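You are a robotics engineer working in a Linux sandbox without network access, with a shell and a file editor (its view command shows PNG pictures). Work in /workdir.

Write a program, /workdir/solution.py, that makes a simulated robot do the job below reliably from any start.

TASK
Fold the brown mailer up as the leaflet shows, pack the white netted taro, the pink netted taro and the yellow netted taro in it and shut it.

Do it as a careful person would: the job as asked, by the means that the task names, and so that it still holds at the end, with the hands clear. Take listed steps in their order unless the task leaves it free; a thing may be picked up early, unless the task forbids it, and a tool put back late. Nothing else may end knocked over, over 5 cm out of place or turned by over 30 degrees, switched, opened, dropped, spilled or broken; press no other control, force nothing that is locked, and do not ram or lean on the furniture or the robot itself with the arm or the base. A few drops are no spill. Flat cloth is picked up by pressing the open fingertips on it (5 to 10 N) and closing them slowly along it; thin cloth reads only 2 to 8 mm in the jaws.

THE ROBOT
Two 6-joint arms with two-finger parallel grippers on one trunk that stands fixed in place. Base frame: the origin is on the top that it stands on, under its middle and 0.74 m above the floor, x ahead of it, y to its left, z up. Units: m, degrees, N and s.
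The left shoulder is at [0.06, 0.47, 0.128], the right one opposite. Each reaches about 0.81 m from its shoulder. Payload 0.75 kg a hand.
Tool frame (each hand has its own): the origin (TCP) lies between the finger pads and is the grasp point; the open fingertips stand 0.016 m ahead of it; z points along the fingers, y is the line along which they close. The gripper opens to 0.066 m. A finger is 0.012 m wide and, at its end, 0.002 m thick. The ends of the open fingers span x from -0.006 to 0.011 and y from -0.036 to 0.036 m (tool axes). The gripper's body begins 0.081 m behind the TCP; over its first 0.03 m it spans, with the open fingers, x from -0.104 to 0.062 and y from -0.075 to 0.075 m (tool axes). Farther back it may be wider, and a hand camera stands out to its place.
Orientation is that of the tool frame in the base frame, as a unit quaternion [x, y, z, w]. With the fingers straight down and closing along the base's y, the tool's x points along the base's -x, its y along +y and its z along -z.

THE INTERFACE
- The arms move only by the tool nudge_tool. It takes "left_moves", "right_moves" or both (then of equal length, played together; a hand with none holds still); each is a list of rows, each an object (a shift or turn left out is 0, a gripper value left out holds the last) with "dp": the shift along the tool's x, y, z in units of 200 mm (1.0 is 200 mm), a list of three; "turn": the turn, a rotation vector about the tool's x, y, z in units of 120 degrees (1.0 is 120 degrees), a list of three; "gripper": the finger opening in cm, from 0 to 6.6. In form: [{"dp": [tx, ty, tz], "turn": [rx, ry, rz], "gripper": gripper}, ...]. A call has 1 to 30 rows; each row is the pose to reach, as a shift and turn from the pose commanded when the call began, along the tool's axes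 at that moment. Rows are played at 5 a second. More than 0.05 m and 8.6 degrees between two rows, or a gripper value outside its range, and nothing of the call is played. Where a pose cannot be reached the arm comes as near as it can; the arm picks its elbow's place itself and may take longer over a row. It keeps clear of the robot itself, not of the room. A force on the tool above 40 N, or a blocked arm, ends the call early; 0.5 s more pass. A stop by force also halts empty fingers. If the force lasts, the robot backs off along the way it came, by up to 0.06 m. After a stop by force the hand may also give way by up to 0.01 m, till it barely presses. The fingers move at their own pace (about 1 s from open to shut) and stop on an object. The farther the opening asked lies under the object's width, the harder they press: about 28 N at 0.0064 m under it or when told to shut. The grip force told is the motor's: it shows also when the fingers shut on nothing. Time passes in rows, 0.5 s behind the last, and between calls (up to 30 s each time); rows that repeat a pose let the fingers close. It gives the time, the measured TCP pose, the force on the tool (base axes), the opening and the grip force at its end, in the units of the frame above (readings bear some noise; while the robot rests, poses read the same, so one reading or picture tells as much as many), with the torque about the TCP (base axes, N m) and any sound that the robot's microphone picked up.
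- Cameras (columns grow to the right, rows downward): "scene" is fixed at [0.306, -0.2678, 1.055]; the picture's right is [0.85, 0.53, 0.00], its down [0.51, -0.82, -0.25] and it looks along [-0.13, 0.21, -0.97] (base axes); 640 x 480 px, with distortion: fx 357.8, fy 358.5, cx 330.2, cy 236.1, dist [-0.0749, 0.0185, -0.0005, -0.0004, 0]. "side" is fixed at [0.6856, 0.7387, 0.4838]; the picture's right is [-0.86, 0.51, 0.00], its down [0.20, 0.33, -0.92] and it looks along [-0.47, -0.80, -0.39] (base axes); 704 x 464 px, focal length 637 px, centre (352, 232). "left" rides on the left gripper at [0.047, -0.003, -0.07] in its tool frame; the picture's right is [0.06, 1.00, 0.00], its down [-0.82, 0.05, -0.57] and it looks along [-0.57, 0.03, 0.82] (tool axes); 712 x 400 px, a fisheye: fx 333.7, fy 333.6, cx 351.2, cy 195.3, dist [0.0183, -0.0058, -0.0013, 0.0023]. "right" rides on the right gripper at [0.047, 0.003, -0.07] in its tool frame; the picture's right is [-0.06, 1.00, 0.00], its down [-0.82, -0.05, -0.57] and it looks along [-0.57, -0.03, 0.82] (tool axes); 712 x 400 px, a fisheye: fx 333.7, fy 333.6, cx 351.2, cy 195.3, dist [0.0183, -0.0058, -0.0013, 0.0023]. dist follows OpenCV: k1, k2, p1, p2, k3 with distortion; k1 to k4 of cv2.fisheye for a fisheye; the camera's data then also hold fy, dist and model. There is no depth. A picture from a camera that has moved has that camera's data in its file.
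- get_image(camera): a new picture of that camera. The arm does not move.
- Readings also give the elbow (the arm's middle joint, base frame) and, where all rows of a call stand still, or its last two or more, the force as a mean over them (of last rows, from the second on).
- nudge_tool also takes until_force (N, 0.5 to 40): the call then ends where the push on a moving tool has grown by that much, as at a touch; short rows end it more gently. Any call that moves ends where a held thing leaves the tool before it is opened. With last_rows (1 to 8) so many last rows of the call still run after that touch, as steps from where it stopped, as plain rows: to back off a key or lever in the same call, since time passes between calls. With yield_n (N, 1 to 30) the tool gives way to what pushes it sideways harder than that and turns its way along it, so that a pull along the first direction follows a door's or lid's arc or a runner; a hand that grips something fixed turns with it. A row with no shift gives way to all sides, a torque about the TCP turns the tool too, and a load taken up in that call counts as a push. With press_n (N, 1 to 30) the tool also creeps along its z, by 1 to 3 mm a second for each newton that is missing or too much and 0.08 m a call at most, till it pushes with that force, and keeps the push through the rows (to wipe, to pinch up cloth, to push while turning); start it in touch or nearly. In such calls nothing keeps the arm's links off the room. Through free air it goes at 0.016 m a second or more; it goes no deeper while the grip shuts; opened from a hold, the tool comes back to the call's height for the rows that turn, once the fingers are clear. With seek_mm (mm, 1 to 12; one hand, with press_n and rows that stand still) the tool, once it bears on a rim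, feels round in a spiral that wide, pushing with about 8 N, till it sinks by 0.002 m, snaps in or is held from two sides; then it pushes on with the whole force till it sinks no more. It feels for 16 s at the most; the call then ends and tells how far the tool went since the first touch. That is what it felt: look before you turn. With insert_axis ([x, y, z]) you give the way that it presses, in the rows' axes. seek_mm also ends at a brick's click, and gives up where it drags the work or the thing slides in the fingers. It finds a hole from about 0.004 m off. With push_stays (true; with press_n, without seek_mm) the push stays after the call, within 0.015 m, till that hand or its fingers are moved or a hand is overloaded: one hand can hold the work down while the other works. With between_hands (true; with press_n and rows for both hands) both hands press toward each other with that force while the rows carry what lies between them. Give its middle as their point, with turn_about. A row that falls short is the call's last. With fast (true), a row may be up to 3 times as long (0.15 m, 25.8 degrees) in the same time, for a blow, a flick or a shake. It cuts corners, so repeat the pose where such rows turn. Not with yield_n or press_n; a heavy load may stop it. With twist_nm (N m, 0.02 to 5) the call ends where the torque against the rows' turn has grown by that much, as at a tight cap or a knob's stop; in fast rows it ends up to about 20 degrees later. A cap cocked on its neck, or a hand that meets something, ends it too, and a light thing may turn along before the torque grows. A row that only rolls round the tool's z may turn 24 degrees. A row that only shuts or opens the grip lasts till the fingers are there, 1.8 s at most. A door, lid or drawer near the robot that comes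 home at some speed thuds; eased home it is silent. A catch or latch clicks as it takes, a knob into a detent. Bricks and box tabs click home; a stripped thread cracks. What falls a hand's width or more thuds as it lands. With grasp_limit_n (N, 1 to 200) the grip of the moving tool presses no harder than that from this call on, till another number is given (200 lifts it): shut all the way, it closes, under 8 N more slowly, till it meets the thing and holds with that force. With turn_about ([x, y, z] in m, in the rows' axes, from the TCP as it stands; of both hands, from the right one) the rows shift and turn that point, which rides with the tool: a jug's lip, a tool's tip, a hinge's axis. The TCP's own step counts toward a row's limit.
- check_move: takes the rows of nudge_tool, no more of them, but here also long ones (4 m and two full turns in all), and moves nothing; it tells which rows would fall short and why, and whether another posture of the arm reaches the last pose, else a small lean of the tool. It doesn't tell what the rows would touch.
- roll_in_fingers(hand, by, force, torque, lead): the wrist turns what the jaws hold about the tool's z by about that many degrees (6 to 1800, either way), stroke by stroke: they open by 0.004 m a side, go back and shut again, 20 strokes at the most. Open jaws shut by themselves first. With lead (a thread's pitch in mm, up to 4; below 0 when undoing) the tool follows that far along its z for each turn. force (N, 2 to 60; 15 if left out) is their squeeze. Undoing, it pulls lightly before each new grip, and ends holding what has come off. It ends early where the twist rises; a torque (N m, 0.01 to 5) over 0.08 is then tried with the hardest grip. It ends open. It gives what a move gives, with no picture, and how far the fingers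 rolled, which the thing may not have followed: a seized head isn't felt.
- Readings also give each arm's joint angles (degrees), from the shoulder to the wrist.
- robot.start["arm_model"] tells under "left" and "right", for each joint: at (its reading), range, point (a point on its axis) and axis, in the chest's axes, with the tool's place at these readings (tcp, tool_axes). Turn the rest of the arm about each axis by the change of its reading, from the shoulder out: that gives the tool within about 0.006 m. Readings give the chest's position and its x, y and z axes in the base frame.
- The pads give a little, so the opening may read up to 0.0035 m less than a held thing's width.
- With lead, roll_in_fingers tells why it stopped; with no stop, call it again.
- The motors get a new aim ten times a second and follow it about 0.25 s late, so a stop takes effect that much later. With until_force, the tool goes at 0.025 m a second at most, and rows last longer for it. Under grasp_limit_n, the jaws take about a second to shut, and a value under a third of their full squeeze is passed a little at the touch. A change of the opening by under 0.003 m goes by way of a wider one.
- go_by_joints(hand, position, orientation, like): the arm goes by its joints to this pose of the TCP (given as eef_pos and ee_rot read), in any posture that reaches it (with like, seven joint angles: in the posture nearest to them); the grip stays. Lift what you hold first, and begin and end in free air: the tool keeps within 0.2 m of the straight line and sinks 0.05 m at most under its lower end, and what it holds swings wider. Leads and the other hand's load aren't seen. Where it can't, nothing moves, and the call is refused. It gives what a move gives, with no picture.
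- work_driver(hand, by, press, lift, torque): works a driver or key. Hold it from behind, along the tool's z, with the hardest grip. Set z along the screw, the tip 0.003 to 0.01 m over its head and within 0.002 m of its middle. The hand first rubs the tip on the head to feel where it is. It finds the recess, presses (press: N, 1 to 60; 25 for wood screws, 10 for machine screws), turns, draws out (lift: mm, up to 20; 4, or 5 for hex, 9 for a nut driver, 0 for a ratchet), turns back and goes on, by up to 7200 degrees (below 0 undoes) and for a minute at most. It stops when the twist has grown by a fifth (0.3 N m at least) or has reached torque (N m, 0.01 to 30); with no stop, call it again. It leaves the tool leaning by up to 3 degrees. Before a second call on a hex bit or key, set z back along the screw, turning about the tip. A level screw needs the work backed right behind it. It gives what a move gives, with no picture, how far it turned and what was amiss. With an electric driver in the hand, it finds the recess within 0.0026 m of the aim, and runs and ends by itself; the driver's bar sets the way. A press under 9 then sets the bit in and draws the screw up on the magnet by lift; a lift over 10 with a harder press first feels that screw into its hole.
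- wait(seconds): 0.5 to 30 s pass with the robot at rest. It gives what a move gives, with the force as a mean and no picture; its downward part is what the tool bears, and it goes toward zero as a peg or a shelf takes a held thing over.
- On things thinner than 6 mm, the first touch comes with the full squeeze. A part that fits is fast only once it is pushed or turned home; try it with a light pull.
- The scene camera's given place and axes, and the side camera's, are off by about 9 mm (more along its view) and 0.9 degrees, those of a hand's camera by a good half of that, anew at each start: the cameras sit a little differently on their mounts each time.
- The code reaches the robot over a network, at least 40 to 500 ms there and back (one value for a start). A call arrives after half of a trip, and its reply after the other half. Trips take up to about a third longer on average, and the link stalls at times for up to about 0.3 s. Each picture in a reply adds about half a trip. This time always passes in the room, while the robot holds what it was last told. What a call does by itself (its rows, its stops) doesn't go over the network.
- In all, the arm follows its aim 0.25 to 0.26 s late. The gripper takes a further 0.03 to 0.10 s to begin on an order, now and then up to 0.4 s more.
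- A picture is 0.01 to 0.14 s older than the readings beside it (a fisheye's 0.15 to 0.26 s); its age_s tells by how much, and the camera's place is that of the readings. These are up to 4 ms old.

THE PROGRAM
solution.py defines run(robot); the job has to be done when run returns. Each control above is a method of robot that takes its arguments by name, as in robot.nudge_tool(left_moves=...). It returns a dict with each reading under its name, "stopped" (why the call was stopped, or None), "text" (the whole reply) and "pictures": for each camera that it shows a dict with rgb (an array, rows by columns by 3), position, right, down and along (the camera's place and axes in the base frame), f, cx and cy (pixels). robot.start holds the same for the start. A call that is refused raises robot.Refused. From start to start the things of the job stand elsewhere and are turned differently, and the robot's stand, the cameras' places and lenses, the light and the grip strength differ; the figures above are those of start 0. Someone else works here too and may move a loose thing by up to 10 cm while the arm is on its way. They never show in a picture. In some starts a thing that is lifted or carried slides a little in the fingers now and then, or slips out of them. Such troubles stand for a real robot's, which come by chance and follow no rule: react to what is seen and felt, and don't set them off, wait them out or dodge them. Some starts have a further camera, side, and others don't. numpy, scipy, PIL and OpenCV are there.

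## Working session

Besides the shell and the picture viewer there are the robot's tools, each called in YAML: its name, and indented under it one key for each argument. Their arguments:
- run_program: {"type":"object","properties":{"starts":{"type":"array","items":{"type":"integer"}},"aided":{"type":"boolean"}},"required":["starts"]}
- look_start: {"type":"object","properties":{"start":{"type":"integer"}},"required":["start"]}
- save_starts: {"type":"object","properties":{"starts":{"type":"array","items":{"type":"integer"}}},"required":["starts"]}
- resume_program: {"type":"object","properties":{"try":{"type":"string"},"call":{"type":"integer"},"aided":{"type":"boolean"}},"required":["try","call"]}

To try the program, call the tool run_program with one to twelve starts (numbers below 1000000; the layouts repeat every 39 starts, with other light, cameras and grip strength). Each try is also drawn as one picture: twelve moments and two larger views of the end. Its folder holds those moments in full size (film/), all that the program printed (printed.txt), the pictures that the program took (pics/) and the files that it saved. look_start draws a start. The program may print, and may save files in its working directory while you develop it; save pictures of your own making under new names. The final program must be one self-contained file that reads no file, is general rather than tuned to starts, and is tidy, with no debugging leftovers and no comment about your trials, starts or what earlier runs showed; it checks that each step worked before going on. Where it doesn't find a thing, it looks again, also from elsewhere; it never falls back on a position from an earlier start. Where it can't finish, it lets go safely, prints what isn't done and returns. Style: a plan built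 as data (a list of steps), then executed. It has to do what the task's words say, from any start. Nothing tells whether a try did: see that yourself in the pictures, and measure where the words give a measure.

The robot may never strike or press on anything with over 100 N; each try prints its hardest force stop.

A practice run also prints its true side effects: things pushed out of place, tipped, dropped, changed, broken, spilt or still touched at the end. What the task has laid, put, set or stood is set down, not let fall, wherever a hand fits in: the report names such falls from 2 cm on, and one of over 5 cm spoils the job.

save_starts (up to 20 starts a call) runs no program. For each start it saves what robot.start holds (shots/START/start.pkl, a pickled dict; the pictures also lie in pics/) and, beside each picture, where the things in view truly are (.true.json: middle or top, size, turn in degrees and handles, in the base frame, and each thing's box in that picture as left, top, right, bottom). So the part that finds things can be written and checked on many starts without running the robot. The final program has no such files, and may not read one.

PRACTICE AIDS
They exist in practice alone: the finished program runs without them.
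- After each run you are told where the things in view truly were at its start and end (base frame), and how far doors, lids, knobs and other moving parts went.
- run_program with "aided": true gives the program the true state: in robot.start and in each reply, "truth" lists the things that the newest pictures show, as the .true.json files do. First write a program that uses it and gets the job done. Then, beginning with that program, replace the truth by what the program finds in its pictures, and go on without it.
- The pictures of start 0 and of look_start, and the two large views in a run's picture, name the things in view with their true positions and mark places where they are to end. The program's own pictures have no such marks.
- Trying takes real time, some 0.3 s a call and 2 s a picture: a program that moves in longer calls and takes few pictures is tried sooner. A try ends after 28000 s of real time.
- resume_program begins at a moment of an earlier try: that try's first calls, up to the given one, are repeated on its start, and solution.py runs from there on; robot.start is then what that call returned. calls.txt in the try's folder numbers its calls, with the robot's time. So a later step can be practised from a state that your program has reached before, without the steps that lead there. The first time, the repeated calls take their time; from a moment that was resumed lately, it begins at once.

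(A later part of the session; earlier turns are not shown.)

```bash
cd /workdir && cat core.py model.py
```

```text
import re
from collections import namedtuple

import cv2
import numpy as np
from scipy import ndimage, optimize
from scipy.spatial.transform import Rotation

# ---------------------------------------------------------------- geometry (mm, 4x4 poses)

HANDS = ('left', 'right')
SIDE = {'left': 1, 'right': -1}
OTHER = {'left': 'right', 'right': 'left'}


class Failed(Exception):
    """A step did not work."""


def sind(a):
    return np.sin(np.radians(a))


def cosd(a):
    return np.cos(np.radians(a))


def rx(a):
    c, s = np.cos(a), np.sin(a)
    return np.array([[1, 0, 0], [0, c, -s], [0, s, c]])


def ry(a):
    c, s = np.cos(a), np.sin(a)
    return np.array([[c, 0, s], [0, 1, 0], [-s, 0, c]])


def rz(a):
    c, s = np.cos(a), np.sin(a)
    return np.array([[c, -s, 0], [s, c, 0], [0, 0, 1]])


def spin(v):
    return cv2.Rodrigues(np.asarray(v, float).reshape(3, 1))[0]


def rotvec(R):
    return Rotation.from_matrix(R).as_rotvec()


def pose(R=np.eye(3), p=(0, 0, 0)):
    T = np.eye(4)
    T[:3, :3], T[:3, 3] = R, p
    return T


def inv(T):
    return pose(T[:3, :3].T, -T[:3, :3].T @ T[:3, 3])


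def apply(T, points):
    return np.asarray(points, float) @ T[:3, :3].T + T[:3, 3]


def about(point, axis, degrees):
    """The turn about a line."""
    R = spin(np.radians(degrees) * np.asarray(axis, float))
    return pose(R, point - R @ np.asarray(point, float))


def shift(x, y, z):
    return pose(p=(x, y, z))


def flat(x, y, yaw):
    return pose(rz(np.radians(yaw)), (x, y, 0))


def twisted(v, point):
    """A small motion: a shift v[:3] in mm and a turn v[3:] in degrees about a point."""
    R = spin(np.radians(v[3:]))
    return pose(R, point + v[:3] - R @ point)


def span(a, b, step=5):
    """Even steps after a, up to b."""
    return np.linspace(a, b, max(1, int(np.ceil(abs(b - a) / step))) + 1)[1:]


def yaw_of(T):
    return np.degrees(np.arctan2(T[1, 0], T[0, 0]))


def wrap(degrees, period=360):
    return (degrees + period / 2) % period - period / 2


# ---------------------------------------------------------------- the arms

UPPER_ARM, FOREARM, HAND = np.array([59.55, 0, 300]), 300., 199.7
TOOL = np.array([[0, 0, 1], [0, 1, 0], [-1, 0, 0.]])
LIMITS = np.radians([[-175, 175], [-104, 70], [-88, 88], [-175, 175], [-105, 126], [-175, 175]])
OPEN = 66.


def shoulder(hand):
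    return np.array([60, 470 * SIDE[hand], 128.])


def forward(hand, q):
    R = rz(q[0]) @ ry(q[1])
    elbow = shoulder(hand) + R @ UPPER_ARM
    R = R @ ry(q[2])
    wrist = elbow + R[:, 0] * FOREARM
    R = R @ rx(q[3]) @ ry(q[4]) @ rx(q[5]) @ TOOL
    return pose(R, wrist + R[:, 2] * HAND)


def corrected(hand, q, error):
    """The true tool pose; error holds the offsets of the joints (6), of the arm's base (6) and of its camera (6)."""
    return twisted(error[6:12], shoulder(hand)) @ forward(hand, q + np.radians(error[:6]))


def inverse(hand, T, near=None):
    """The joint angles for a tool pose, or None where it is out of reach."""
    w = T[:3, 3] - T[:3, 2] * HAND - shoulder(hand)
    d, upper = np.linalg.norm(w), np.linalg.norm(UPPER_ARM)
    if not 60 < d < upper + FOREARM - 1:
        return None
    waist, rise = np.arctan2(w[1], w[0]), np.arctan2(w[2], np.hypot(w[0], w[1]))
    b = np.arctan2(UPPER_ARM[2], UPPER_ARM[0]) - rise - np.arccos((upper**2 + d*d - FOREARM**2) / (2*upper*d))
    c = -rise + np.arccos((FOREARM**2 + d*d - upper**2) / (2*FOREARM*d))
    M = (rz(waist) @ ry(c)).T @ T[:3, :3] @ TOOL.T
    pitch, roll, twist = np.arccos(np.clip(M[0, 0], -1, 1)), np.arctan2(M[1, 0], -M[2, 0]), np.arctan2(M[0, 1], M[0, 2])
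    ways = [np.array([waist, b, c - b, roll, pitch, twist]),
            np.array([waist, b, c - b, roll + np.pi, -pitch, twist + np.pi])]
    if near is None:
        return ways[0]
    for q in ways:
        q[3::2] += 2*np.pi * np.round((near[3::2] - q[3::2]) / (2*np.pi))
    return min(ways, key=lambda q: np.abs(q - near).sum())


def joints(hand, reply):
    """The motors' angles in a reply, refined by the more finely read tool position."""
    q = np.radians(np.array(reply[hand + '_joint angles'], float)[[0, 1, 3, 4, 5, 6]])
    q[2] -= np.pi / 2
    if hand == 'left':
        q[[0, 3, 5]] *= -1
    p = forward(hand, q)[:3, 3]
    J = np.array([(forward(hand, q + 1e-5 * e)[:3, 3] - p) / 1e-5 for e in np.eye(6)]).T
    miss = np.array(reply[hand + '_eef_pos']) * 1e3 - p
    return q + J.T @ np.linalg.solve(J @ J.T + 3600 * np.eye(3), miss)


def rows(T, grip, waypoints, step, turn):
    """Short, even steps through waypoints, each a pose or (pose or None, opening)."""
    out = []
    for w in waypoints:
        W, goal = w if isinstance(w, tuple) else (w, grip)
        W = T if W is None else W
        rv, d = rotvec(T[:3, :3].T @ W[:3, :3]), W[:3, 3] - T[:3, 3]
        n = max(1, int(np.ceil(max(np.linalg.norm(d) / step, np.degrees(np.linalg.norm(rv)) / turn) - 1e-6)))
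        out += [(pose(T[:3, :3] @ spin(rv * i / n), T[:3, 3] + d * i / n), grip + (goal - grip) * i / n)
                for i in range(1, n + 1)]
        T, grip = W, goal
    return out


class Arm:
    """One arm: its calibration, its aim, and a model of the play that friction leaves in its joints."""

    def __init__(self, hand, reply):
        self.hand = hand
        self.error = np.zeros(18)
        self.sag = np.zeros(6)          # read angle minus commanded angle, without friction
        self.way = np.zeros(6)          # side of its play on which each joint lies, -1 to 1
        self.read = joints(hand, reply)
        self.grip = min(OPEN, reply[hand + '_opening'] * 1e3)
        self.pressing = False
        self.halt()

    def halt(self):
        """The command is now the measured pose."""
        self.sent = self.read.copy()
        self.aim = self.true()

    def true(self):
        return corrected(self.hand, self.read, self.error)

    def behind(self):
        return np.linalg.norm((self.true() - self.aim)[:3, 3])

    def solve(self, T, near=None):
        """The readings of the joints at a true pose, or None where it is out of reach."""
        base, offset = twisted(self.error[6:12], shoulder(self.hand)), np.radians(self.error[:6])
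        q = inverse(self.hand, inv(base) @ T, None if near is None else near + offset)
        return None if q is None else q - offset

    def play(self, q):
        outward = forward(self.hand, q)[:2, 2] @ (np.cos(q[0]), np.sin(q[0]))
        elbow = (ry(q[1]) @ UPPER_ARM)[0]
        return 0.92 * np.radians([0.3, max(0.3, 0.48 + 0.0016 * elbow), 0.43 + 0.2 * outward, 0.22, 0.08, 0.33])

    def commands(self, path):
        """For true poses, the joint commands that lead there and the sides of the play that they take up."""
        out, way, sent = [], self.way.copy(), self.sent
        at = self.solve(self.aim, self.read) if self.pressing else self.read.copy()
        for T, grip in path:
            q = self.solve(T, at)
            if q is None:
                raise Failed(f'the {self.hand} arm cannot reach {np.round(T[:3, 3])}')
            moves = np.abs(q - at) > np.radians(0.07)
            way = np.where(moves, np.sign(q - at), way)
            at = np.where(moves, q, at)
            sent = np.where(moves, q - self.sag + self.play(q) * way, sent)
            if (sent < LIMITS[:, 0]).any() or (sent > LIMITS[:, 1]).any():
                raise Failed(f'the {self.hand} arm meets a joint limit {np.round(np.degrees(sent))}')
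            out.append((T, grip, sent, way))
        return out

    def table(self, plan):
        """The commands as rows for the robot."""
        back = inv(forward(self.hand, self.sent))
        steps = [(back @ forward(self.hand, sent), grip) for _, grip, sent, _ in plan]
        return [{'dp': (D[:3, 3] / 200).tolist(), 'turn': (np.degrees(rotvec(D[:3, :3])) / 120).tolist(),
                 'gripper': float(np.clip(grip / 10, 0, 6.6))} for D, grip in steps]

    def observe(self, reply, learn):
        before, self.read = self.read, joints(self.hand, reply)
        lag, play = self.read - self.sent, self.play(self.read)
        if learn and not self.pressing and np.abs(lag).max() < np.radians(4):
            moved = np.abs(self.read - before) > np.radians(0.1)
            self.sag = np.where(moved, lag + play * self.way, np.clip(self.sag, lag - play, lag + play))


class Arms:
    """Moves the hands along true poses."""

    def __init__(self, robot):
        self.robot, self.reply, self.clicks = robot, robot.start, 0
        self.arm = {h: Arm(h, robot.start) for h in HANDS}

    def __getitem__(self, hand):
        return self.arm[hand]

    def call(self, control, **arguments):
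        """Calls one of the robot's controls, and counts the clicks that are heard meanwhile."""
        reply = getattr(self.robot, control)(**arguments)
        self.clicks += sum(line.count('click') for line in reply['text'].splitlines() if line.startswith('heard'))
        return reply

    def force(self, hand):
        return np.array(self.reply[hand + '_ft_force'])

    def opening(self, hand):
        return self.reply[hand + '_opening'] * 1e3

    def move(self, waypoints, step=30, turn=5.5, rest=0, carrying=False, **options):
        """waypoints: for each hand a list of poses or of (pose, opening). Returns why it was stopped, or None."""
        paths = {h: rows(self[h].aim, self[h].grip, w, step, turn) for h, w in waypoints.items()}
        n = max(map(len, paths.values())) + rest
        paths = {h: p + p[-1:] * (n - len(p)) for h, p in paths.items()}
        for h, p in paths.items():
            self[h].commands(p)
        first = 0
        while first < n:
            plans, moves = {h: self[h].commands(p[first:first + 30]) for h, p in paths.items()}, {}
            for h, plan in plans.items():
                moves[h + '_moves'] = self[h].table(plan)
            self.reply = self.call('nudge_tool', **moves, **options)
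            stopped = self.reply['stopped'] or next((k for k in self.reply if 'out of reach' in k), None)
            for h, plan in plans.items():
                self[h].aim, self[h].grip, self[h].sent, self[h].way = plan[-1]
            for h in HANDS:
                self[h].observe(self.reply, h in plans and not stopped)
                if stopped:
                    self[h].halt()
            if stopped and (carrying or 'left the tool' not in stopped):
                return stopped
            if any(not self[h].pressing and self[h].behind() > 20 for h in plans):
                return 'a hand is held back'
            row = re.search(r'row (\d+)', stopped or '')
            first += min(int(row[1]), max(1, n - first - 1)) if row else 30
        return None

    def go(self, waypoints, **options):
        stopped = self.move(waypoints, **options)
        if stopped:
            raise Failed('a move was stopped: ' + stopped)

    def wait(self, seconds):
        self.reply = self.call('wait', seconds=seconds)
        for arm in self.arm.values():
            arm.observe(self.reply, False)

    def allows(self, hand, poses):
        """Whether the arm can go through these poses without meeting a limit or the robot itself."""
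        arm = self[hand]
        try:
            plan = arm.commands(rows(arm.aim, arm.grip, poses, 60, 15))
            return 'short' not in self.robot.check_move(**{hand + '_moves': arm.table(plan[-30:])})['text']
        except (Failed, self.robot.Refused):
            return False

    def settle(self, *hands, within=0.8):
        for _ in range(3):
            off = [h for h in hands if self[h].behind() > within]
            if not off:
                return
            self.go({h: [self[h].aim] for h in off})

    def postures(self, hand, poses):
        """The postures at the first pose from which the arm can follow all the poses, as (margin, joints)."""
        first, out = self[hand].solve(poses[0]), []
        if first is None:
            return out
        for start in (first, first * (1, 1, 1, 1, -1, 1) - np.pi * np.sign(first) * (0, 0, 0, 1, 0, 1)):
            q, margin = start, np.pi
            for T, _ in rows(poses[0], 0, poses, 20, 4):
                before, q = q, self[hand].solve(T, q)
                if q is None:
                    return out
                margin = min(margin, (q - LIMITS[:, 0]).min(), (LIMITS[:, 1] - q).min(), 0.6 - np.abs(q - before).max())
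            out.append((np.degrees(margin), start))
        return out

    def enter(self, hand, poses):
        """Goes to the first of the poses, which lies in free air, in a posture that suits them all."""
        arm = self[hand]
        ways = self.postures(hand, [arm.aim] + poses)
        if any(margin > 6 and np.abs(q - arm.read).max() < 1 for margin, q in ways):
            return self.go({hand: poses[:1]}, step=32, turn=6)
        margin, q = max(self.postures(hand, poses), key=lambda way: way[0], default=(0, None))
        if margin < 3:
            raise Failed(f'the {hand} arm cannot follow the move from {np.round(poses[0][:3, 3])}')
        self.jump(hand, q)

    def jump(self, hand, q):
        """Goes through free air by the joints; this also sets the command exactly."""
        arm, M, like = self[hand], forward(hand, q), q.copy()
        if hand == 'left':
            like[[0, 3, 5]] *= -1
        like = np.insert(np.degrees(like) + (0, 0, 90, 0, 0, 0), 2, 0)
        self.reply = self.call('go_by_joints', hand=hand, position=(M[:3, 3] / 1e3).tolist(), like=like.tolist(),
                               orientation=Rotation.from_matrix(M[:3, :3]).as_quat().tolist())
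        arm.way, arm.sent, arm.aim = np.sign(q - arm.read), q, corrected(hand, q, arm.error)
        arm.observe(self.reply, not self.reply['stopped'])
        if self.reply['stopped']:
            arm.halt()


DOWN = np.array([[0, 1, 0], [1, 0, 0], [0, 0, -1.]])
MIRROR = np.diag([-1., 1, 1, 1])


def fingers(point, heading, tilt=0, swing=0, across=0, edge=2.7):
    """The tool pose with a fingertip at a point. The fingers close along the heading and point down, tilted toward
    the heading and swung toward the tool's x; across and edge place the point along the tool's y and x."""
    R = rz(np.radians(heading)) @ DOWN @ rx(-np.radians(tilt)) @ ry(np.radians(swing))
    return pose(R, np.asarray(point, float) - R @ (edge, across, 16))


def mirrored(T, side):
    """A tool pose laid out for the mailer's right side, for either side."""
    return T if side > 0 else MIRROR @ T @ np.diag([1., -1, 1, 1])



# ---------------------------------------------------------------- the mailer
# Its frame has u toward the left arm, v toward the lid and z up. Panels are laid out on the flat blank.

def both(half):
    return half + [(-u, v) for u, v in half[::-1]]


def sided(name, parent, hinge, outline):
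    """A panel and its mirror image."""
    return {(name, s): (parent if isinstance(parent, str) else (parent[0], s), (hinge * s, 0, 1.5), (0, -s, 0),
                        [(u * s, v) for u, v in outline][::s]) for s in (1, -1)}


EAR = [(95, 59), (143, 59), (147.8, 64.5), (147.8, 101.2), (123, 115.4), (95, 117.3)]
PANELS = {      # name: parent, a point of the crease, its axis, outline (anticlockwise)
    'floor': (None, None, None, both([(98.3, -56.5), (98.3, 56.5)])),
    'front': ('floor', (0, -56.5, 1.5), (-1, 0, 0), both([(3.5, -109), (8.5, -114), (10, -119), (95, -119), (95, -56.5)])),
    'back': ('floor', (0, 56.5, 1.5), (1, 0, 0), both([(95, 56.5), (95, 119.7)])),
    'lid': ('back', (0, 119.7, 1.5), (1, 0, 0), both([(87, 119.7), (87, 230)])),
    'tuck': ('lid', (0, 230, 1.5), (1, 0, 0), both([(82.4, 230), (82.4, 267), (79.4, 277), (72, 284.1), (62, 287)])),
    **sided('front ear', 'front', 95, [(u, -v) for u, v in EAR[::-1]]),
    **sided('back ear', 'back', 95, EAR),
    **sided('wing', 'lid', 87, [(87, 122), (100, 125.5), (111.8, 132.3), (121.7, 141.3), (131.5, 153.4), (141.5, 168.7),
                                (141.5, 204), (89, 223), (87, 223)]),
    **sided('outer', 'floor', 98.3, [(98.3, -57.6), (161.2, -57.6), (161.2, 57.6), (98.3, 57.6)]),
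    **sided('top', ('outer',), 161.2, [(161.2, -53.7), (168.2, -53.4), (168.2, 53.4), (161.2, 53.7)]),
    **sided('inner', ('top',), 168.2, [(168.2, -53.4), (229.6, -50.3), (229.6, -39.5), (232.1, -38), (232.1, -19.5),
                                       (229.6, -18.5), (229.6, 18.5), (232.1, 19.5), (232.1, 38), (229.6, 39.5),
                                       (229.6, 50.3), (168.2, 53.4)]),
}


def panel_poses(fold):
    """For the angles of the creases, what takes each panel from the flat blank to its place."""
    out = {}
    for name, (parent, point, axis, _) in PANELS.items():
        out[name] = out[parent] @ about(point, axis, fold.get(name, 0)) if parent else np.eye(4)
    return out
```

```bash
cd /workdir && cat see.py
```

```text
# ---------------------------------------------------------------- pictures

def camera_pose(picture):
    R = np.array([picture['right'], picture['down'], picture['along']]).T
    return pose(Rotation.from_matrix(R).as_matrix(), np.array(picture['position']) * 1e3)


def sample(image, px, outside=0, order=1):
    return ndimage.map_coordinates(image, [px[..., 1], px[..., 0]], order=order, cval=outside)


class View:
    """A picture, the pose T of its camera and how far that may be off (mm, degrees).
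    Its brown is zero for all that is grey; dark marks the arms; card is 1 on card, -1 off it and 0 where dark."""

    def __init__(self, picture, T, doubt=(0.7, 0.15)):
        self.lens, self.T, self.doubt = picture, T, doubt
        self.rgb = cv2.GaussianBlur(picture['rgb'].astype(np.float32), (0, 0), 0.7) + 1
        red, green, blue = self.rgb.transpose(2, 0, 1)
        grey = (np.abs(red / blue - 1.05) < 0.3) & (green < 1.15 * red) & (green > np.percentile(green, 55)) & (red < 250)
        white = np.median(self.rgb[grey], 0) if grey.sum() > 500 else np.full(3, 150, np.float32)
        self.rgb /= white
        self.brown = self.rgb[..., 0] - self.rgb[..., 2]
        dark = (self.rgb.max(2) < 0.55) & (np.ptp(self.rgb, axis=2) < 0.07)
        self.dark = cv2.morphologyEx(dark.astype(np.uint8), cv2.MORPH_OPEN, np.ones((5, 5), np.uint8))
        self.card = (np.clip((self.brown / self.rgb[..., 0] - 0.22) / 0.06, -1, 1) * (1 - self.dark)).astype(np.float32)

    def project(self, points):
        x, y, z = np.moveaxis(apply(inv(self.T), points), -1, 0)
        k = self.lens.get('dist', [0] * 5)
        if self.lens.get('model') == 'fisheye':
            r = np.hypot(x, y) + 1e-9
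            t = np.arctan2(r, z)
            t2 = np.minimum(t * t, 1.7)
            scale = t * (1 + t2 * (k[0] + t2 * (k[1] + t2 * (k[2] + t2 * k[3])))) / r
            a, b = x * scale, y * scale
        else:
            a, b = x / np.maximum(z, 1), y / np.maximum(z, 1)
            r2 = np.minimum(a * a + b * b, 2)
            scale = 1 + r2 * (k[0] + r2 * (k[1] + r2 * k[4]))
            a, b = (a * scale + 2 * k[2] * a * b + k[3] * (r2 + 2 * a * a),
                    b * scale + 2 * k[3] * a * b + k[2] * (r2 + 2 * b * b))
        return np.stack([self.lens['cx'] + self.lens['f'] * a,
                         self.lens['cy'] + self.lens.get('fy', self.lens['f']) * b], -1)

    def from_above(self, image, xs, ys, z=0, outside=0):
        """An image of this view, resampled on a level grid (rows along x)."""
        x, y = np.meshgrid(xs, ys, indexing='ij')
        return sample(image, self.project(np.stack([x, y, np.full(x.shape, z)], -1)), outside)

    def edges(self, px, normal, reach, image=None):
        """How far along the normals the card ends, in pixels, and where such an end is seen."""
        image = self.brown if image is None else image
        k = np.arange(-reach - 3, reach + 3.1, 0.5)
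        lines = px[:, None] + k[:, None] * normal[:, None]
        v, rows_ = sample(image, lines, np.nan), np.arange(len(px))
        drop = np.nan_to_num(v[:, 4:-8] - v[:, 8:-4])
        before, peak, after = drop[:, :-2], drop[:, 1:-1], drop[:, 2:]
        ends = (v[:, 13:-1] < 0.5 * v[:, 1:-13]) & (peak > 0.06) & (peak >= before) & (peak >= after)
        where = k[7:-7] + 0.25 * (before - after) / np.minimum(before - 2 * peak + after, -1e-6) * ends
        j = np.argmax(peak * ends * np.exp(-0.5 * (where / reach) ** 2), 1)
        return where[rows_, j], ends[rows_, j]


def outline_samples(step=5):
    owner, points, tangents = [], [], []
    for i, (_, _, _, outline) in enumerate(PANELS.values()):
        for a, b in zip(np.array(outline, float), np.roll(outline, -1, 0)):
            n = int(np.ceil(np.linalg.norm(b - a) / step))
            owner += [i] * n
            points += [(*(a + (b - a) * k / n), 0) for k in range(n)]
            tangents += [(*(b - a) / n, 0)] * n
    return np.array(owner), np.array(points), np.array(tangents)


OWNER, POINTS, TANGENTS = outline_samples()


def carried_by(crease):
    """Which of the outline samples turn with a crease."""
    def hangs(name):
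        return name is not None and (name == crease or hangs(PANELS[name][0]))
    return np.array([hangs(name) for name in PANELS])[OWNER]


def placed(box, fold):
    """The poses that carry the outline samples, and the samples' places on the card's two faces."""
    M = box @ np.array(list(panel_poses(fold).values()))[OWNER]
    return M, np.array([np.einsum('nij,nj->ni', M[:, :3, :3], POINTS + (0, 0, z)) + M[:, :3, 3] for z in (0, 3)])


def covered(view, faces):
    """The mailer's mask in a view, and the pixels of its outline samples."""
    mask, corners = np.zeros(view.brown.shape, np.uint8), view.project(faces)
    for face in np.round(corners.clip(-3000, 3000) * 16).astype(np.int32):
        for i in range(len(PANELS)):
            cv2.fillPoly(mask, [face[OWNER == i]], 1, shift=4)
    return mask, corners


def search(views, box, fold, creases):
    """Roughly, the place and the angles of the named creases at which the mailer covers most card and least else.
    What the views do not tell stays as it is expected."""
    weights = [(np.linalg.norm((view.T - box)[:3, 3]) / view.lens['f']) ** 1.5 for view in views]
    expected = np.r_[0, 0, 0, [fold.get(name, 0) for name in creases]]
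    choices = [((0, 1), np.mgrid[-180:181:36, -180:181:36].reshape(2, -1).T), (0, range(-150, 151, 6)), (1, range(-150, 151, 6)),
               (2, range(-45, 46, 3)), *((3 + i, range(-20, 121, 7)) for i in range(len(creases)))]

    def unpack(x):
        return box @ flat(*x[:3]), {**fold, **dict(zip(creases, x[3:]))}

    def merit(x):
        faces = placed(*unpack(x))[1]
        return (sum(w * view.card[covered(view, faces)[0] > 0].sum() for w, view in zip(weights, views))
                - 30 * np.sqrt(np.abs(x - expected)).sum())
    x, best = expected.astype(float), merit(expected)
    for _ in range(6):
        before = best
        for i, values in choices:
            for value in (*values, expected[[i]][0]):
                trial = x.copy()
                trial[[i]] = value
                best, x = max((best, x), (merit(trial), trial), key=lambda b: b[0])
        if best < before + 50:
            break
    return unpack(x)


def silhouette(view, box, fold):
    """The mailer's mask in a view, and samples of its rim: their numbers, places, pixels and outward normals."""
    M, faces = placed(box, fold)
    mask, corners = covered(view, faces)
    half = np.einsum('nij,nj->ni', M[:, :3, :3], TANGENTS) / 2
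    px = view.project(faces + half)
    along = px[1] - corners[1]
    length = np.linalg.norm(along, axis=1) + 1e-9
    number = np.tile(np.arange(len(OWNER)), 2)
    normal = np.concatenate([along[:, ::-1] * (s, -s) / length[:, None] for s in (1, -1)])
    face = ((px[1] - px[0])[number] * normal).sum(1) > 0
    px, place = px[face.astype(int), number], (faces + half)[face.astype(int), number]
    rim = (length[number] > 0.25) & (sample(mask, px + 1.7 * normal, 1, 0) == 0) & (sample(mask, px + 4 * normal, 1, 0) == 0)
    rim &= sample(view.dark, px - 3 * normal, 1, 0) == 0
    return mask, number[rim], place[rim], px[rim], normal[rim]


def fit(views, box, fold, slack, reaches=(16, 10, 6, 4, 3)):
    """Lays the mailer's silhouette on the views; slack tells how far 'place', 'yaw' and creases may be off. Returns
    box, fold, the share of the rim that was seen where it belongs, and the covariance of box, creases and cameras."""
    fold, creases = dict(fold), [name for name in slack if name in PANELS]
    carried = [carried_by(name) for name in creases]
    spread = np.r_[[slack.get('place', 1e-3)] * 2, slack.get('yaw', 1e-3), [slack[name] for name in creases],
                   np.repeat([view.doubt for view in views], 3)]
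    total, degree = np.zeros(len(spread)), np.pi / 180
    for reach in np.repeat(reaches, 2):
        poses, J, miss, found = panel_poses(fold), [], [], []
        for k, view in enumerate(views):
            _, number, place, px, normal = silhouette(view, box, fold)
            pull = np.stack([((view.project(place + 0.1 * e) - px) * normal).sum(1) / 0.1 for e in np.eye(3)], 1)
            rows_ = np.zeros((len(px), len(spread)))
            rows_[:, :2], rows_[:, 2] = pull[:, :2], np.cross(place - box[:3, 3], pull)[:, 2] * degree
            for i, name in enumerate(creases):
                T, (_, point, axis, _) = box @ poses[name], PANELS[name]
                rows_[:, 3 + i] = np.cross(place - apply(T, point), pull) @ T[:3, :3] @ axis * degree * carried[i][number]
            first = 3 + len(creases) + 6 * k
            rows_[:, first:first + 6] = -np.c_[pull, np.cross(place - view.T[:3, 3], pull) * degree]
            offset, seen = view.edges(px, normal, reach)
            J, miss, found = J + [rows_], miss + [offset], found + [seen]
        J, miss, found = np.concatenate(J), np.concatenate(miss), np.concatenate(found)
        scale, step = max(0.7, reach / 4), np.zeros(len(spread))
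        for _ in range(4):
            weight = 0.4 * found / (scale**2 + (miss - J @ step) ** 2)
            covariance = np.linalg.inv(J.T @ (J * weight[:, None]) + np.diag(spread**-2.))
            step = covariance @ (J.T @ (weight * miss) - total / spread**2)
        total += step
        box = twisted(np.r_[step[:2], 0, 0, 0, step[2]], box[:3, 3]) @ box
        for name, change in zip(creases, step[3:]):
            fold[name] = fold.get(name, 0) + change
        for view, change in zip(views, step[3 + len(creases):].reshape(-1, 6)):
            view.T = twisted(change, view.T[:3, 3]) @ view.T
    share = (found & (np.abs(miss - J @ step) < 1.5)).sum() / max(len(miss), 80)
    return box, fold, share, covariance


def ear_angle(view, box, fold, ear):
    """An ear stands before other card, so it is found by the contrast at its edges."""
    down, right = np.gradient(np.log(view.rgb[..., 0]))
    free = carried_by(ear) & (np.abs(POINTS[:, 0]) > 100)

    def contrast(angle):
        M, faces = placed(box, {**fold, ear: angle})
        px = view.project(faces[:, free])
        along = view.project(faces[:, free] + np.einsum('nij,nj->ni', M[free, :3, :3], TANGENTS[free])) - px
        a, b = np.moveaxis(along, -1, 0) / np.linalg.norm(along, axis=-1)
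        x, y = sample(right, px), sample(down, px)
        return (np.abs(x * b - y * a) - np.abs(x * a + y * b)).max(0).clip(0, 0.04).mean()
    return max(range(-25, 110, 2), key=contrast)


def find_blank(view):
    """The rough pose of the flat blank, by matching its shape at all turns."""
    xs, ys = np.arange(-300, 800, 6.), np.arange(-660, 660, 6.)
    card = (view.from_above(view.brown, xs, ys) > 0.2) * 2. - 1
    card[view.from_above(view.dark, xs, ys) > 0] = 0
    best = (-np.inf, None)
    for yaw in range(0, 360, 4):
        shape = np.zeros((111, 111), np.float32)
        for _, _, _, outline in PANELS.values():
            cells = np.array(outline) @ rz(np.radians(yaw))[:2, :2].T / 6 + 55
            cv2.fillPoly(shape, [np.round(cells[:, ::-1]).astype(np.int32)], 1)
        _, score, _, (j, i) = cv2.minMaxLoc(cv2.matchTemplate(card.astype(np.float32), shape, cv2.TM_CCORR))
        best = max(best, (score / shape.sum(), flat(xs[i + 55], ys[j + 55], yaw)), key=lambda b: b[0])
    return best


def hand_camera(hand, read, picture, error):
    """The true pose of a hand's camera."""
    mounted = inv(forward(hand, read)) @ camera_pose(picture)
    return corrected(hand, read, error) @ twisted(error[12:], mounted[:3, 3]) @ mounted


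def calibrate(shots, blank):
    """From (hand, joints, picture) of the flat blank: the errors of both arms, the blank's pose, and for each arm
    how many of its pictures agree with these."""
    spread = np.r_[np.tile([0.7, 0.5, 0.5, 2.5, 2.5, 2.5, 6, 6, 3, 0.2, 0.3, 0.2, 5, 5, 5, 0.4, 0.4, 0.4], 2), 10, 10, 1.5]
    x, equations, misses = np.zeros(len(spread)), {}, {}

    def unpack(x):
        return dict(zip(HANDS, (x[:18], x[18:36]))), twisted(np.r_[x[36:38], 0, 0, 0, x[38]], blank[:3, 3]) @ blank

    def miss(x, shot, measured):
        errors, B = unpack(x)
        T, M = hand_camera(*shot, errors[shot[0]]), B @ measured
        return np.r_[(M - T)[:3, 3], np.degrees(rotvec(M[:3, :3] @ T[:3, :3].T))]
    for reaches in ((40, 28, 18, 10, 6, 4, 3), (14, 8, 4, 3)):
        for k, shot in enumerate(shots):
            errors, B = unpack(x)
            view = View(shot[2], hand_camera(*shot, errors[shot[0]]), (15, 3))
            _, _, share, covariance = fit([view], B, {}, {}, reaches)
            if share < 0.6:
                continue
            whiten = np.linalg.inv(np.linalg.cholesky(covariance[3:, 3:] + np.diag([0.6] * 3 + [0.15] * 3) ** 2))
            r, *nudged = [whiten @ miss(x + 1e-3 * e, shot, inv(B) @ view.T) for e in [0, *np.eye(len(x))]]
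            J = (nudged - r).T / 1e-3
            equations[k], misses[k] = (J, J @ x - r), 0
            for _ in range(5):
                A, b = (np.concatenate([e[i] / np.hypot(1, misses[j] / 5) for j, e in equations.items()]) for i in (0, 1))
                x = np.linalg.solve(A.T @ A + np.diag(spread**-2.), A.T @ b)
                misses = {j: np.linalg.norm(e[0] @ x - e[1]) for j, e in equations.items()}
    return *unpack(x), {h: sum(m < 7 for k, m in misses.items() if shots[k][0] == h) for h in HANDS}


def table_edge(view):
    """The x at which the light table ends."""
    xs = np.arange(200, 560.)
    light = view.from_above(view.rgb.min(2), xs, np.arange(-420, 421, 10.)) > 0.55
    light = ndimage.binary_opening(light, np.ones((25, 1), bool))
    return np.median([xs[column].max() for column in light.T if column.any()])


def find_taro(view, colour, near=None, within=150):
    """How well a taro of this colour is seen (up to 1) and its pose, on the table or round a point."""
    xs, ys = np.arange(-100, 440, 2.), np.arange(-600, 600, 2.)
    if near is not None:
        xs, ys = (c + np.arange(-within - 44, within + 45, 2.) for c in near[:2])
    red, green, blue = (ndimage.gaussian_filter(view.from_above(view.rgb[..., c], xs, ys, 19), 1.3) + 0.01 for c in range(3))
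    a, b = (red - green) / red, (green - blue) / red
    skin = {'pink': a - b > 0.13, 'yellow': (b > 0.28) & (a > 0),
            'white': (a + b > 0.07) & (a + b < 0.26) & (np.abs(a - b) < 0.1)}[colour] & (red > 0.4)
    if colour == 'white':
        skin &= view.from_above((view.lens['rgb'].max(2) > 250) * 1., xs, ys, 19) < 0.9
    x, y = np.meshgrid(*[np.arange(-44, 45, 2.)] * 2, indexing='ij')
    best = (-np.inf, None)
    for yaw in range(-90, 90, 6):
        r = np.hypot((x * cosd(yaw) + y * sind(yaw)) / 31, (y * cosd(yaw) - x * sind(yaw)) / 22)
        inside, ring = np.clip(1.1 - r**2, 0, None), (r > 1.15) & (r < 1.4)
        shape = (inside / inside.sum() - 0.7 * ring / ring.sum()).astype(np.float32)
        _, score, _, (j, i) = cv2.minMaxLoc(cv2.matchTemplate(skin.astype(np.float32), shape, cv2.TM_CCORR))
        best = max(best, (score, flat(xs[i + 22], ys[j + 22], yaw)), key=lambda b: b[0])
    return best
```

```bash
cd /workdir && sed -n 1,380p steps.py
```

```text
# ---------------------------------------------------------------- the job

COLOURS = ('white', 'pink', 'yellow')
FLIP = np.diag([1., -1, 1, 1])
HOME = fingers((255, 340, 190), 0, 0, -35)
SURVEY = [HOME, fingers((190, 210, 200), 30, 20, 10), fingers((290, 180, 100), -30, -40, -10),
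          fingers((280, 0, 100), -30, 0, -50), fingers((250, 110, 140), -20, 20, 20), fingers((160, 30, 220), 120, 40, 60),
          fingers((190, -30, 130), 160, 10, 0), fingers((270, 10, 160), 180, -30, 70), fingers((280, 250, 150), 160, -10, 60)]
LOOKOUTS = [fingers((190, 270, 230), 90, 0, 25), fingers((330, 400, 230), 90, 0, 25), fingers((330, 160, 230), 90, 0, 10)]
BENCH = flat(245, 0, 90)        # where the mailer is folded and packed
LATCHED = {'front ear': 90, 'back ear': 90, 'outer': 90, 'top': 81, 'inner': 99}
ASIDE = [(80, 255), (0, 255), (85, 280), (5, 272), (255, 490), (42, 262)]
LANE = 252      # at this y a hand passes between its own base and the mailer


def for_hand(hand, T):
    """A pose on the robot's left, for either hand."""
    return T if hand == 'left' else FLIP @ T @ FLIP


def wall_turn(sign, angle):
    """Takes a pose laid out at the upright front (-1) or back (+1) wall to the wall's angle."""
    return about((0, 56.5 * sign, 1.5), (sign, 0, 0), angle - 90)


def flap_point(outer, top, inner, along):
    """(u, z) of a point on the outside of the inner wall, for the angles of the side flap's three creases."""
    point = np.array([98.3, 1.5])
    for length, angle in ((62.9, outer), (7, outer + top), (along, outer + top + inner)):
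        point = point + length * np.array([cosd(angle), sind(angle)])
    return point + 1.5 * np.array([sind(angle), -cosd(angle)])


def taro_grip(spot, swing, lean=0):
    """The tool pose round a taro that lies along the v of a frame on the table."""
    return spot @ fingers((0, 0, 17), 0, lean, swing) @ shift(0, 0, 8)


def slide(start, goal, n=4):
    """Poses on the table, evenly from one to another."""
    turn = wrap(yaw_of(goal) - yaw_of(start))
    return [flat(*(start + (goal - start) * k)[:2, 3], yaw_of(start) + turn * k) for k in np.linspace(0, 1, n + 1)]


def apart(a, b):
    return np.linalg.norm((a - b)[:2, 3])


class Job:
    """What is known of the mailer and the taros, and the things that the hands can do with them."""

    def __init__(self, robot):
        self.robot, self.arms = robot, Arms(robot)
        self.scene = self.edge = self.box = None
        self.fold, self.locked = {name: 0 for name in PANELS if name != 'floor'}, set()
        self.taros, self.missed, self.carried = {}, set(), None

    # ------------------------------------------------------------ looking

    def picture(self, camera):
        self.arms.wait(0.5)
        return self.arms.call('get_image', camera=camera)['pictures'][camera]

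    def view(self, camera):
        picture = self.picture(camera)
        if camera == 'scene':
            return View(picture, self.scene, (0.3, 0.04))
        return View(picture, hand_camera(camera, self.arms[camera].read, picture, self.arms[camera].error))

    def blank_in_scene(self):
        picture = self.picture('scene')
        view = View(picture, camera_pose(picture))
        blank, _, share, _ = fit([view], find_blank(view)[1], {}, {'place': 20, 'yaw': 5}, (6, 4, 3))
        if share < 0.3:
            raise Failed('the flat mailer is not to be seen')
        return picture, blank

    def survey(self):
        """Finds the flat blank, and measures the errors of arms and cameras on it."""
        self.jump_home()
        _, before = self.blank_in_scene()
        shots = []
        for hand in HANDS:
            for T in SURVEY:
                self.arms.jump(hand, self.arms[hand].solve(for_hand(hand, T)))
                picture = self.picture(hand)
                shots.append((hand, self.arms[hand].read, picture))
            self.jump_home()
        picture, after = self.blank_in_scene()
        errors, blank, agreeing = calibrate(shots, after)
        if apart(before, after) > 3 or min(agreeing.values()) < 6:
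            raise Failed('the pictures of the flat mailer do not agree')
        for hand in HANDS:
            self.arms[hand].error = errors[hand]
        view = View(picture, camera_pose(picture), (8, 0.9))
        fit([view], blank, {}, {}, (14, 10, 6, 4, 3))
        self.scene, self.edge, self.box = view.T, table_edge(view), blank
        self.jump_home()

    def look(self, *creases, hands=HANDS):
        """Finds the mailer's place and the angles of its creases anew; those named may be anywhere."""
        views = {camera: self.view(camera) for camera in ('scene', *hands)}
        ears = [name for name in creases if 'ear' in name[0]]
        box, fold = search(list(views.values()), self.box, self.fold, [name for name in creases if name not in ears])
        slack = {'place': 8, 'yaw': 3, **{name: 10 if name in creases else 2 for name in fold if name not in self.locked}}
        box, fold, share, _ = fit(list(views.values()), box, fold, slack, (8, 5, 3))
        if share < 0.4:
            raise Failed('the mailer does not look as it should')
        for ear in ears:
            fold[ear] = ear_angle(views['left' if ear[1] > 0 else 'right'], box, fold, ear)
        for side in (1, -1):
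            if ('outer', side) in creases and fold['outer', side] > 78:
                fold.update({(name, side): angle for name, angle in LATCHED.items()})
                self.locked |= {(name, side) for name in LATCHED}
        self.box, self.fold = box, fold

    def look_from_elsewhere(self):
        for hand in HANDS:
            self.arms.enter(hand, [for_hand(hand, shift(70, 20, 40) @ HOME)])
        try:
            self.look(*(name for name in self.fold if name not in self.locked))
        finally:
            self.park(*HANDS)

    def find(self, colour):
        """Where a taro lies: by the scene camera, else where it was last seen, else by the hands' cameras."""
        score, taro = find_taro(self.view('scene'), colour)
        if colour in self.missed:
            score = min(score, 0.55)
        elif colour in self.taros and score < 0.75:
            return self.taros[colour]
        for T in LOOKOUTS:
            for hand in HANDS:
                if score < 0.7:
                    place = for_hand(hand, T)
                    self.arms.enter(hand, [place])
                    score, taro = max((score, taro), find_taro(self.view(hand), colour, place[:2, 3], 260), key=lambda b: b[0])
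                    self.park(hand)
        if score < 0.5:
            raise Failed(f'the {colour} taro is not to be seen')
        self.missed.discard(colour)
        self.taros[colour] = taro
        return taro

    # ------------------------------------------------------------ plain moves

    def at(self, hand, T):
        """A tool pose laid out for the left hand at the mailer, for this hand in the base frame."""
        return self.box @ mirrored(T, SIDE[hand])

    def jump_home(self, *hands):
        for hand in hands or sorted(HANDS, key=lambda h: -SIDE[h] * self.arms[h].true()[1, 3]):
            self.arms.jump(hand, self.arms[hand].solve(for_hand(hand, HOME)))

    def park(self, *hands):
        for hand in hands:
            self.arms.enter(hand, [for_hand(hand, HOME)])
            self.arms.go({hand: [(None, OPEN)]})
            self.jump_home(hand)

    def pinch(self, hand, T):
        self.arms.go({hand: [T]})
        self.arms.settle(hand)
        self.arms.go({hand: [(None, 8)]})
        self.grip_card(hand)

    def grip_card(self, hand):
        self.arms.go({hand: [(None, 0)]})
        if not 0.8 < self.arms.opening(hand) < 5:
            raise Failed(f'the {hand} hand did not get hold of the card')

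    def let_go(self, hand, back=70, opening=40):
        self.arms.go({hand: [(None, opening)]})
        self.arms.go({hand: [self.arms[hand].aim @ shift(0, 0, -back)]})
        self.park(hand)

    def overfold(self, hand, grip, start, stages, seconds=15):
        """Takes a pinched wall well past upright, lets its crease set, and stands it up again."""
        arms = self.arms
        arms.go({hand: [grip(a) for a in span(start, 135)]})
        arms[hand].pressing = True
        for angle in stages:
            arms.go({hand: [grip(angle)]}, turn=2)
        arms.wait(seconds)
        self.trace('over', hand)
        arms.go({hand: [grip(a) for a in span(stages[-1], 135)]})
        arms[hand].pressing = False
        arms.go({hand: [grip(a) for a in span(135, 88)]})

    def front_grip(self, hand, angle=88, u=40, swing=-35, height=42):
        return self.at(hand, wall_turn(-1, angle) @ fingers((u, -56.5, height), -90, 0, swing))

    def hold_front(self, hand, *further, **how):
        grip = self.front_grip(hand, self.fold['front'], **how)
        self.arms.enter(hand, [grip @ shift(0, 0, -90), grip, *further])
        self.arms.go({hand: [(grip @ shift(0, 0, -50), 40)]})
        self.pinch(hand, grip)

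    def hold_lid(self, hand, to):
        def grip(angle):
            return self.at(hand, wall_turn(1, angle) @ fingers((35, 56.5, 160), -90, 0, -12))
        _, v, z = apply(panel_poses(self.fold)['lid'], (0, 215, 1.5))
        lean = np.degrees(np.arctan2(z - 1.5, v - 56.5))
        self.arms.enter(hand, [grip(lean) @ shift(0, 0, -95), grip(lean), grip(to)])
        self.pinch(hand, grip(lean))
        self.arms.go({hand: [grip(a) for a in span(lean, to)]}, turn=3)
        self.fold['back'] += to - lean
        self.look(hands=[OTHER[hand]])

    def lies_at(self, place, within=12, turn=5):
        return apart(self.box, place) < within and abs(wrap(yaw_of(self.box) - yaw_of(place))) < turn

    def centre(self):
        """Slides the mailer back to its place by its front wall, if it has strayed."""
        if not self.lies_at(BENCH):
            self.hold_front('right', swing=-8, height=44)
            grip = inv(self.box) @ self.arms['right'].aim
            self.arms.go({'right': [B @ grip for B in slide(self.box, BENCH)]}, step=10, turn=3)
            self.box = BENCH
            self.let_go('right')
            self.look()

    def recover(self):
        """After a failure: puts back what is carried, opens the hands and takes them away."""
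        arms = self.arms
        for hand in sorted(HANDS, key=lambda h: arms[h].true()[2, 3]):
            arms[hand].pressing = False
            if self.carried and self.carried[0] == hand and arms.opening(hand) > 25:
                self.put_back(*self.carried)
            if apart(arms[hand].aim, for_hand(hand, HOME)) > 5:
                arms.move({hand: [(None, min(OPEN, arms.opening(hand) + 14))]}, grasp_limit_n=200)
                clear = arms[hand].aim @ shift(0, 0, -60)
                for T in (clear, shift(0, 0, max(0, 150 - clear[2, 3])) @ clear):
                    if arms.allows(hand, [T]):
                        arms.move({hand: [T]}, step=15)
                try:
                    self.park(hand)
                except Failed:
                    self.jump_home(hand)
        if self.carried:
            self.missed.add(self.carried[2])
        self.carried = None

    # ------------------------------------------------------------ the taros

    def overhang(self):
        """The place of the blank at which its front wall stands out over the table's edge."""
        return flat(min(self.edge - 52, 334), 0, 90)

    def overhangs(self):
        u, v, _ = apply(inv(self.overhang()), self.box[:3, 3])
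        return abs(u) < 20 and abs(v) < 9 and self.lies_at(self.overhang(), 25, 4)

    def in_the_way(self, taro):
        swept = np.concatenate([apply(B, POINTS) for B in slide(self.box, self.overhang(), 8)])
        x, y = taro[:2, 3]
        return abs(y) < np.interp(x, (100, 130, 190, 210), (235, 320, 320, 470)) or np.hypot(*(swept[:, :2] - (x, y)).T).min() < 48

    def grip_for(self, hand, taro):
        """A grip across a taro, and its swing. Near the arm's base it has to be askew by some degrees."""
        away = (taro - shift(*shoulder(hand)))[:3, 3] * (1, 1, 0)
        away /= np.linalg.norm(away)
        axis = wrap(yaw_of(taro), 180)
        sign = np.sign(wrap(np.degrees(np.arctan2(away[1], away[0])) - axis))
        for askew in range(0, 91, 15):
            for swing, lean in ((22, 0), (22, 12), (36, 0), (36, 14)):
                grip = taro_grip(flat(*taro[:2, 3], axis + 90 + sign * askew), swing, lean * SIDE[hand])
                if self.arms.allows(hand, [shift(0, 0, 110) @ grip, shift(*-6 * away) @ grip]):
                    return grip, askew
        raise Failed('a taro is out of reach')

    def pick(self, hand, colour):
        """Comes down on a taro, looking at it on the way, and shuts the fingers on it."""
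        arms, height = self.arms, 110
        for _ in range(6):
            taro = self.taros[colour]
            grip, askew = self.grip_for(hand, taro)
            arms.enter(hand, [shift(0, 0, height) @ grip, grip])
            score, seen = find_taro(self.view(hand), colour, taro[:2, 3])
            self.note(colour, score, seen)
            if score < 0.5:
                self.missed.add(colour)
                raise Failed(f'the {colour} taro is not where it was')
            self.taros[colour] = seen
            if height < 110 and apart(seen, taro) < 6 and abs(wrap(yaw_of(seen) - yaw_of(taro), 180)) < 20:
                break
            height = 55 if apart(seen, taro) < 30 else 110
        else:
            raise Failed(f'the {colour} taro does not keep still')
        arms.go({hand: [grip]}, step=10)
        arms.settle(hand)
        arms.go({hand: [(None, 0)]}, grasp_limit_n=15)
        arms.wait(1.5)
        self.trace(f'gripped {askew}', hand)
        if not 25 < arms.opening(hand) < 64.5:
            raise Failed(f'the fingers missed the {colour} taro')
        self.carried = hand, grip, colour
        return grip, askew

    def carry(self, hand, colour, grip, goal):
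        """From a grip on the table to above another, round the arm's base and as low as the other taros allow."""
        way, away = [grip], (grip - shift(*shoulder(hand)))[:2, 3]
        if np.linalg.norm(away) < 200:
            way.append(shift(*away * 30 / np.linalg.norm(away), 0) @ grip)
        lane = [x for x in (way[-1][0, 3], goal[0, 3]) if x < 150]
        if len(lane) == 1:
            lane.insert(int(way[-1][0, 3] < 150), 230)
        way += [pose(goal[:3, :3], (x, LANE * SIDE[hand], goal[2, 3])) for x in lane] + [goal]
        passed = [T for a, b in zip(way, way[1:]) for T in slide(a, b, 20)]
        crossed = any(apart(T, taro) < 70 for T in passed for c, taro in self.taros.items() if c != colour)
        self.arms.go({hand: [shift(0, 0, 45 if crossed else 15) @ T for T in way] + [shift(0, 0, 15) @ goal]}, step=20, carrying=True)

    def put_back(self, hand, grip, colour):
        here = self.arms[hand].aim
        if abs(here[1, 3]) < 200 and here[0, 3] > 150:
            beside = taro_grip(flat(260, LANE * SIDE[hand], 90), 25)
            self.arms.go({hand: [shift(0, 0, 110 - T[2, 3]) @ T for T in (here, beside)]}, step=15)
            here = beside
        self.carry(hand, colour, shift(0, 0, grip[2, 3] - here[2, 3]) @ here, grip)
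        self.arms.go({hand: [grip]}, step=4)

    def set_down(self, hand, colour, goal):
        arms = self.arms
        arms.go({hand: [shift(0, 0, 8) @ goal]}, step=12, carrying=True)
        arms.settle(hand)
        arms.go({hand: [goal]}, step=4)
        self.trace('down', hand)
        self.carried = None
        arms.go({hand: [(None, min(OPEN, arms.opening(hand) + 8))]}, grasp_limit_n=200)
        arms.go({hand: [goal @ shift(0, 0, -80)]}, step=15)
        score, self.taros[colour] = find_taro(self.view(hand), colour, goal[:2, 3], 60)
        self.note(colour, score, self.taros[colour])
        if score < 0.45:
            self.missed.add(colour)
            raise Failed(f'the {colour} taro is not where it was set down')

    def is_clear(self, colour):
        return not self.in_the_way(self.taros[colour])

    def is_packed(self, colour):
        u, v = (inv(self.box) @ self.taros[colour])[:2, 3]
        return abs(u) < 80 and abs(v) < 45 and colour not in self.missed

    def move_aside(self, hand, colour, grip):
        spots = [T for T in (flat(x, y * SIDE[hand], 90) for x, y in ASIDE)
                 if all(apart(T, other) > 78 for c, other in self.taros.items() if c != colour)]
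        spots = [T for T in spots if self.fold['back'] > 45 or not self.in_the_way(T)]
        if not spots:
            raise Failed(f'there is no room for the {colour} taro')
        goal = taro_grip(spots[0], 22)
        self.carry(hand, colour, grip, goal)
        self.set_down(hand, colour, goal)
        self.park(hand)

    def put_aside(self, colour):
        hand = 'left' if self.find(colour)[1, 3] > 0 else 'right'
        if not self.is_clear(colour):
            self.move_aside(hand, colour, self.pick(hand, colour)[0])

    def pack(self, colour, u, v):
        """Carries a taro low to the mailer's side, looks at the mailer once more, and lifts the taro in."""
        arms = self.arms
        self.centre()
        hand = 'left' if self.find(colour)[1, 3] > self.box[1, 3] else 'right'
        if self.is_packed(colour):
            return
        grip, askew = self.pick(hand, colour)
        if askew > 15:
            self.move_aside(hand, colour, grip)
            grip, _ = self.pick(hand, colour)
        beside = taro_grip(flat(260, LANE * SIDE[hand], 90), 25)
        self.carry(hand, colour, grip, beside)
        self.look(hands=[OTHER[hand]])
        if not self.lies_at(BENCH, 25, 10):
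            raise Failed('the mailer has been moved')
        near = taro_grip(self.box @ shift(150 * SIDE[hand], -15, 0), 25)
        goal = taro_grip(self.box @ shift(u, v, 3), 25, 9 * np.sign(u))
        arms.go({hand: [shift(0, 0, 15) @ near, shift(0, 0, 84) @ near]}, step=20, carrying=True)
```

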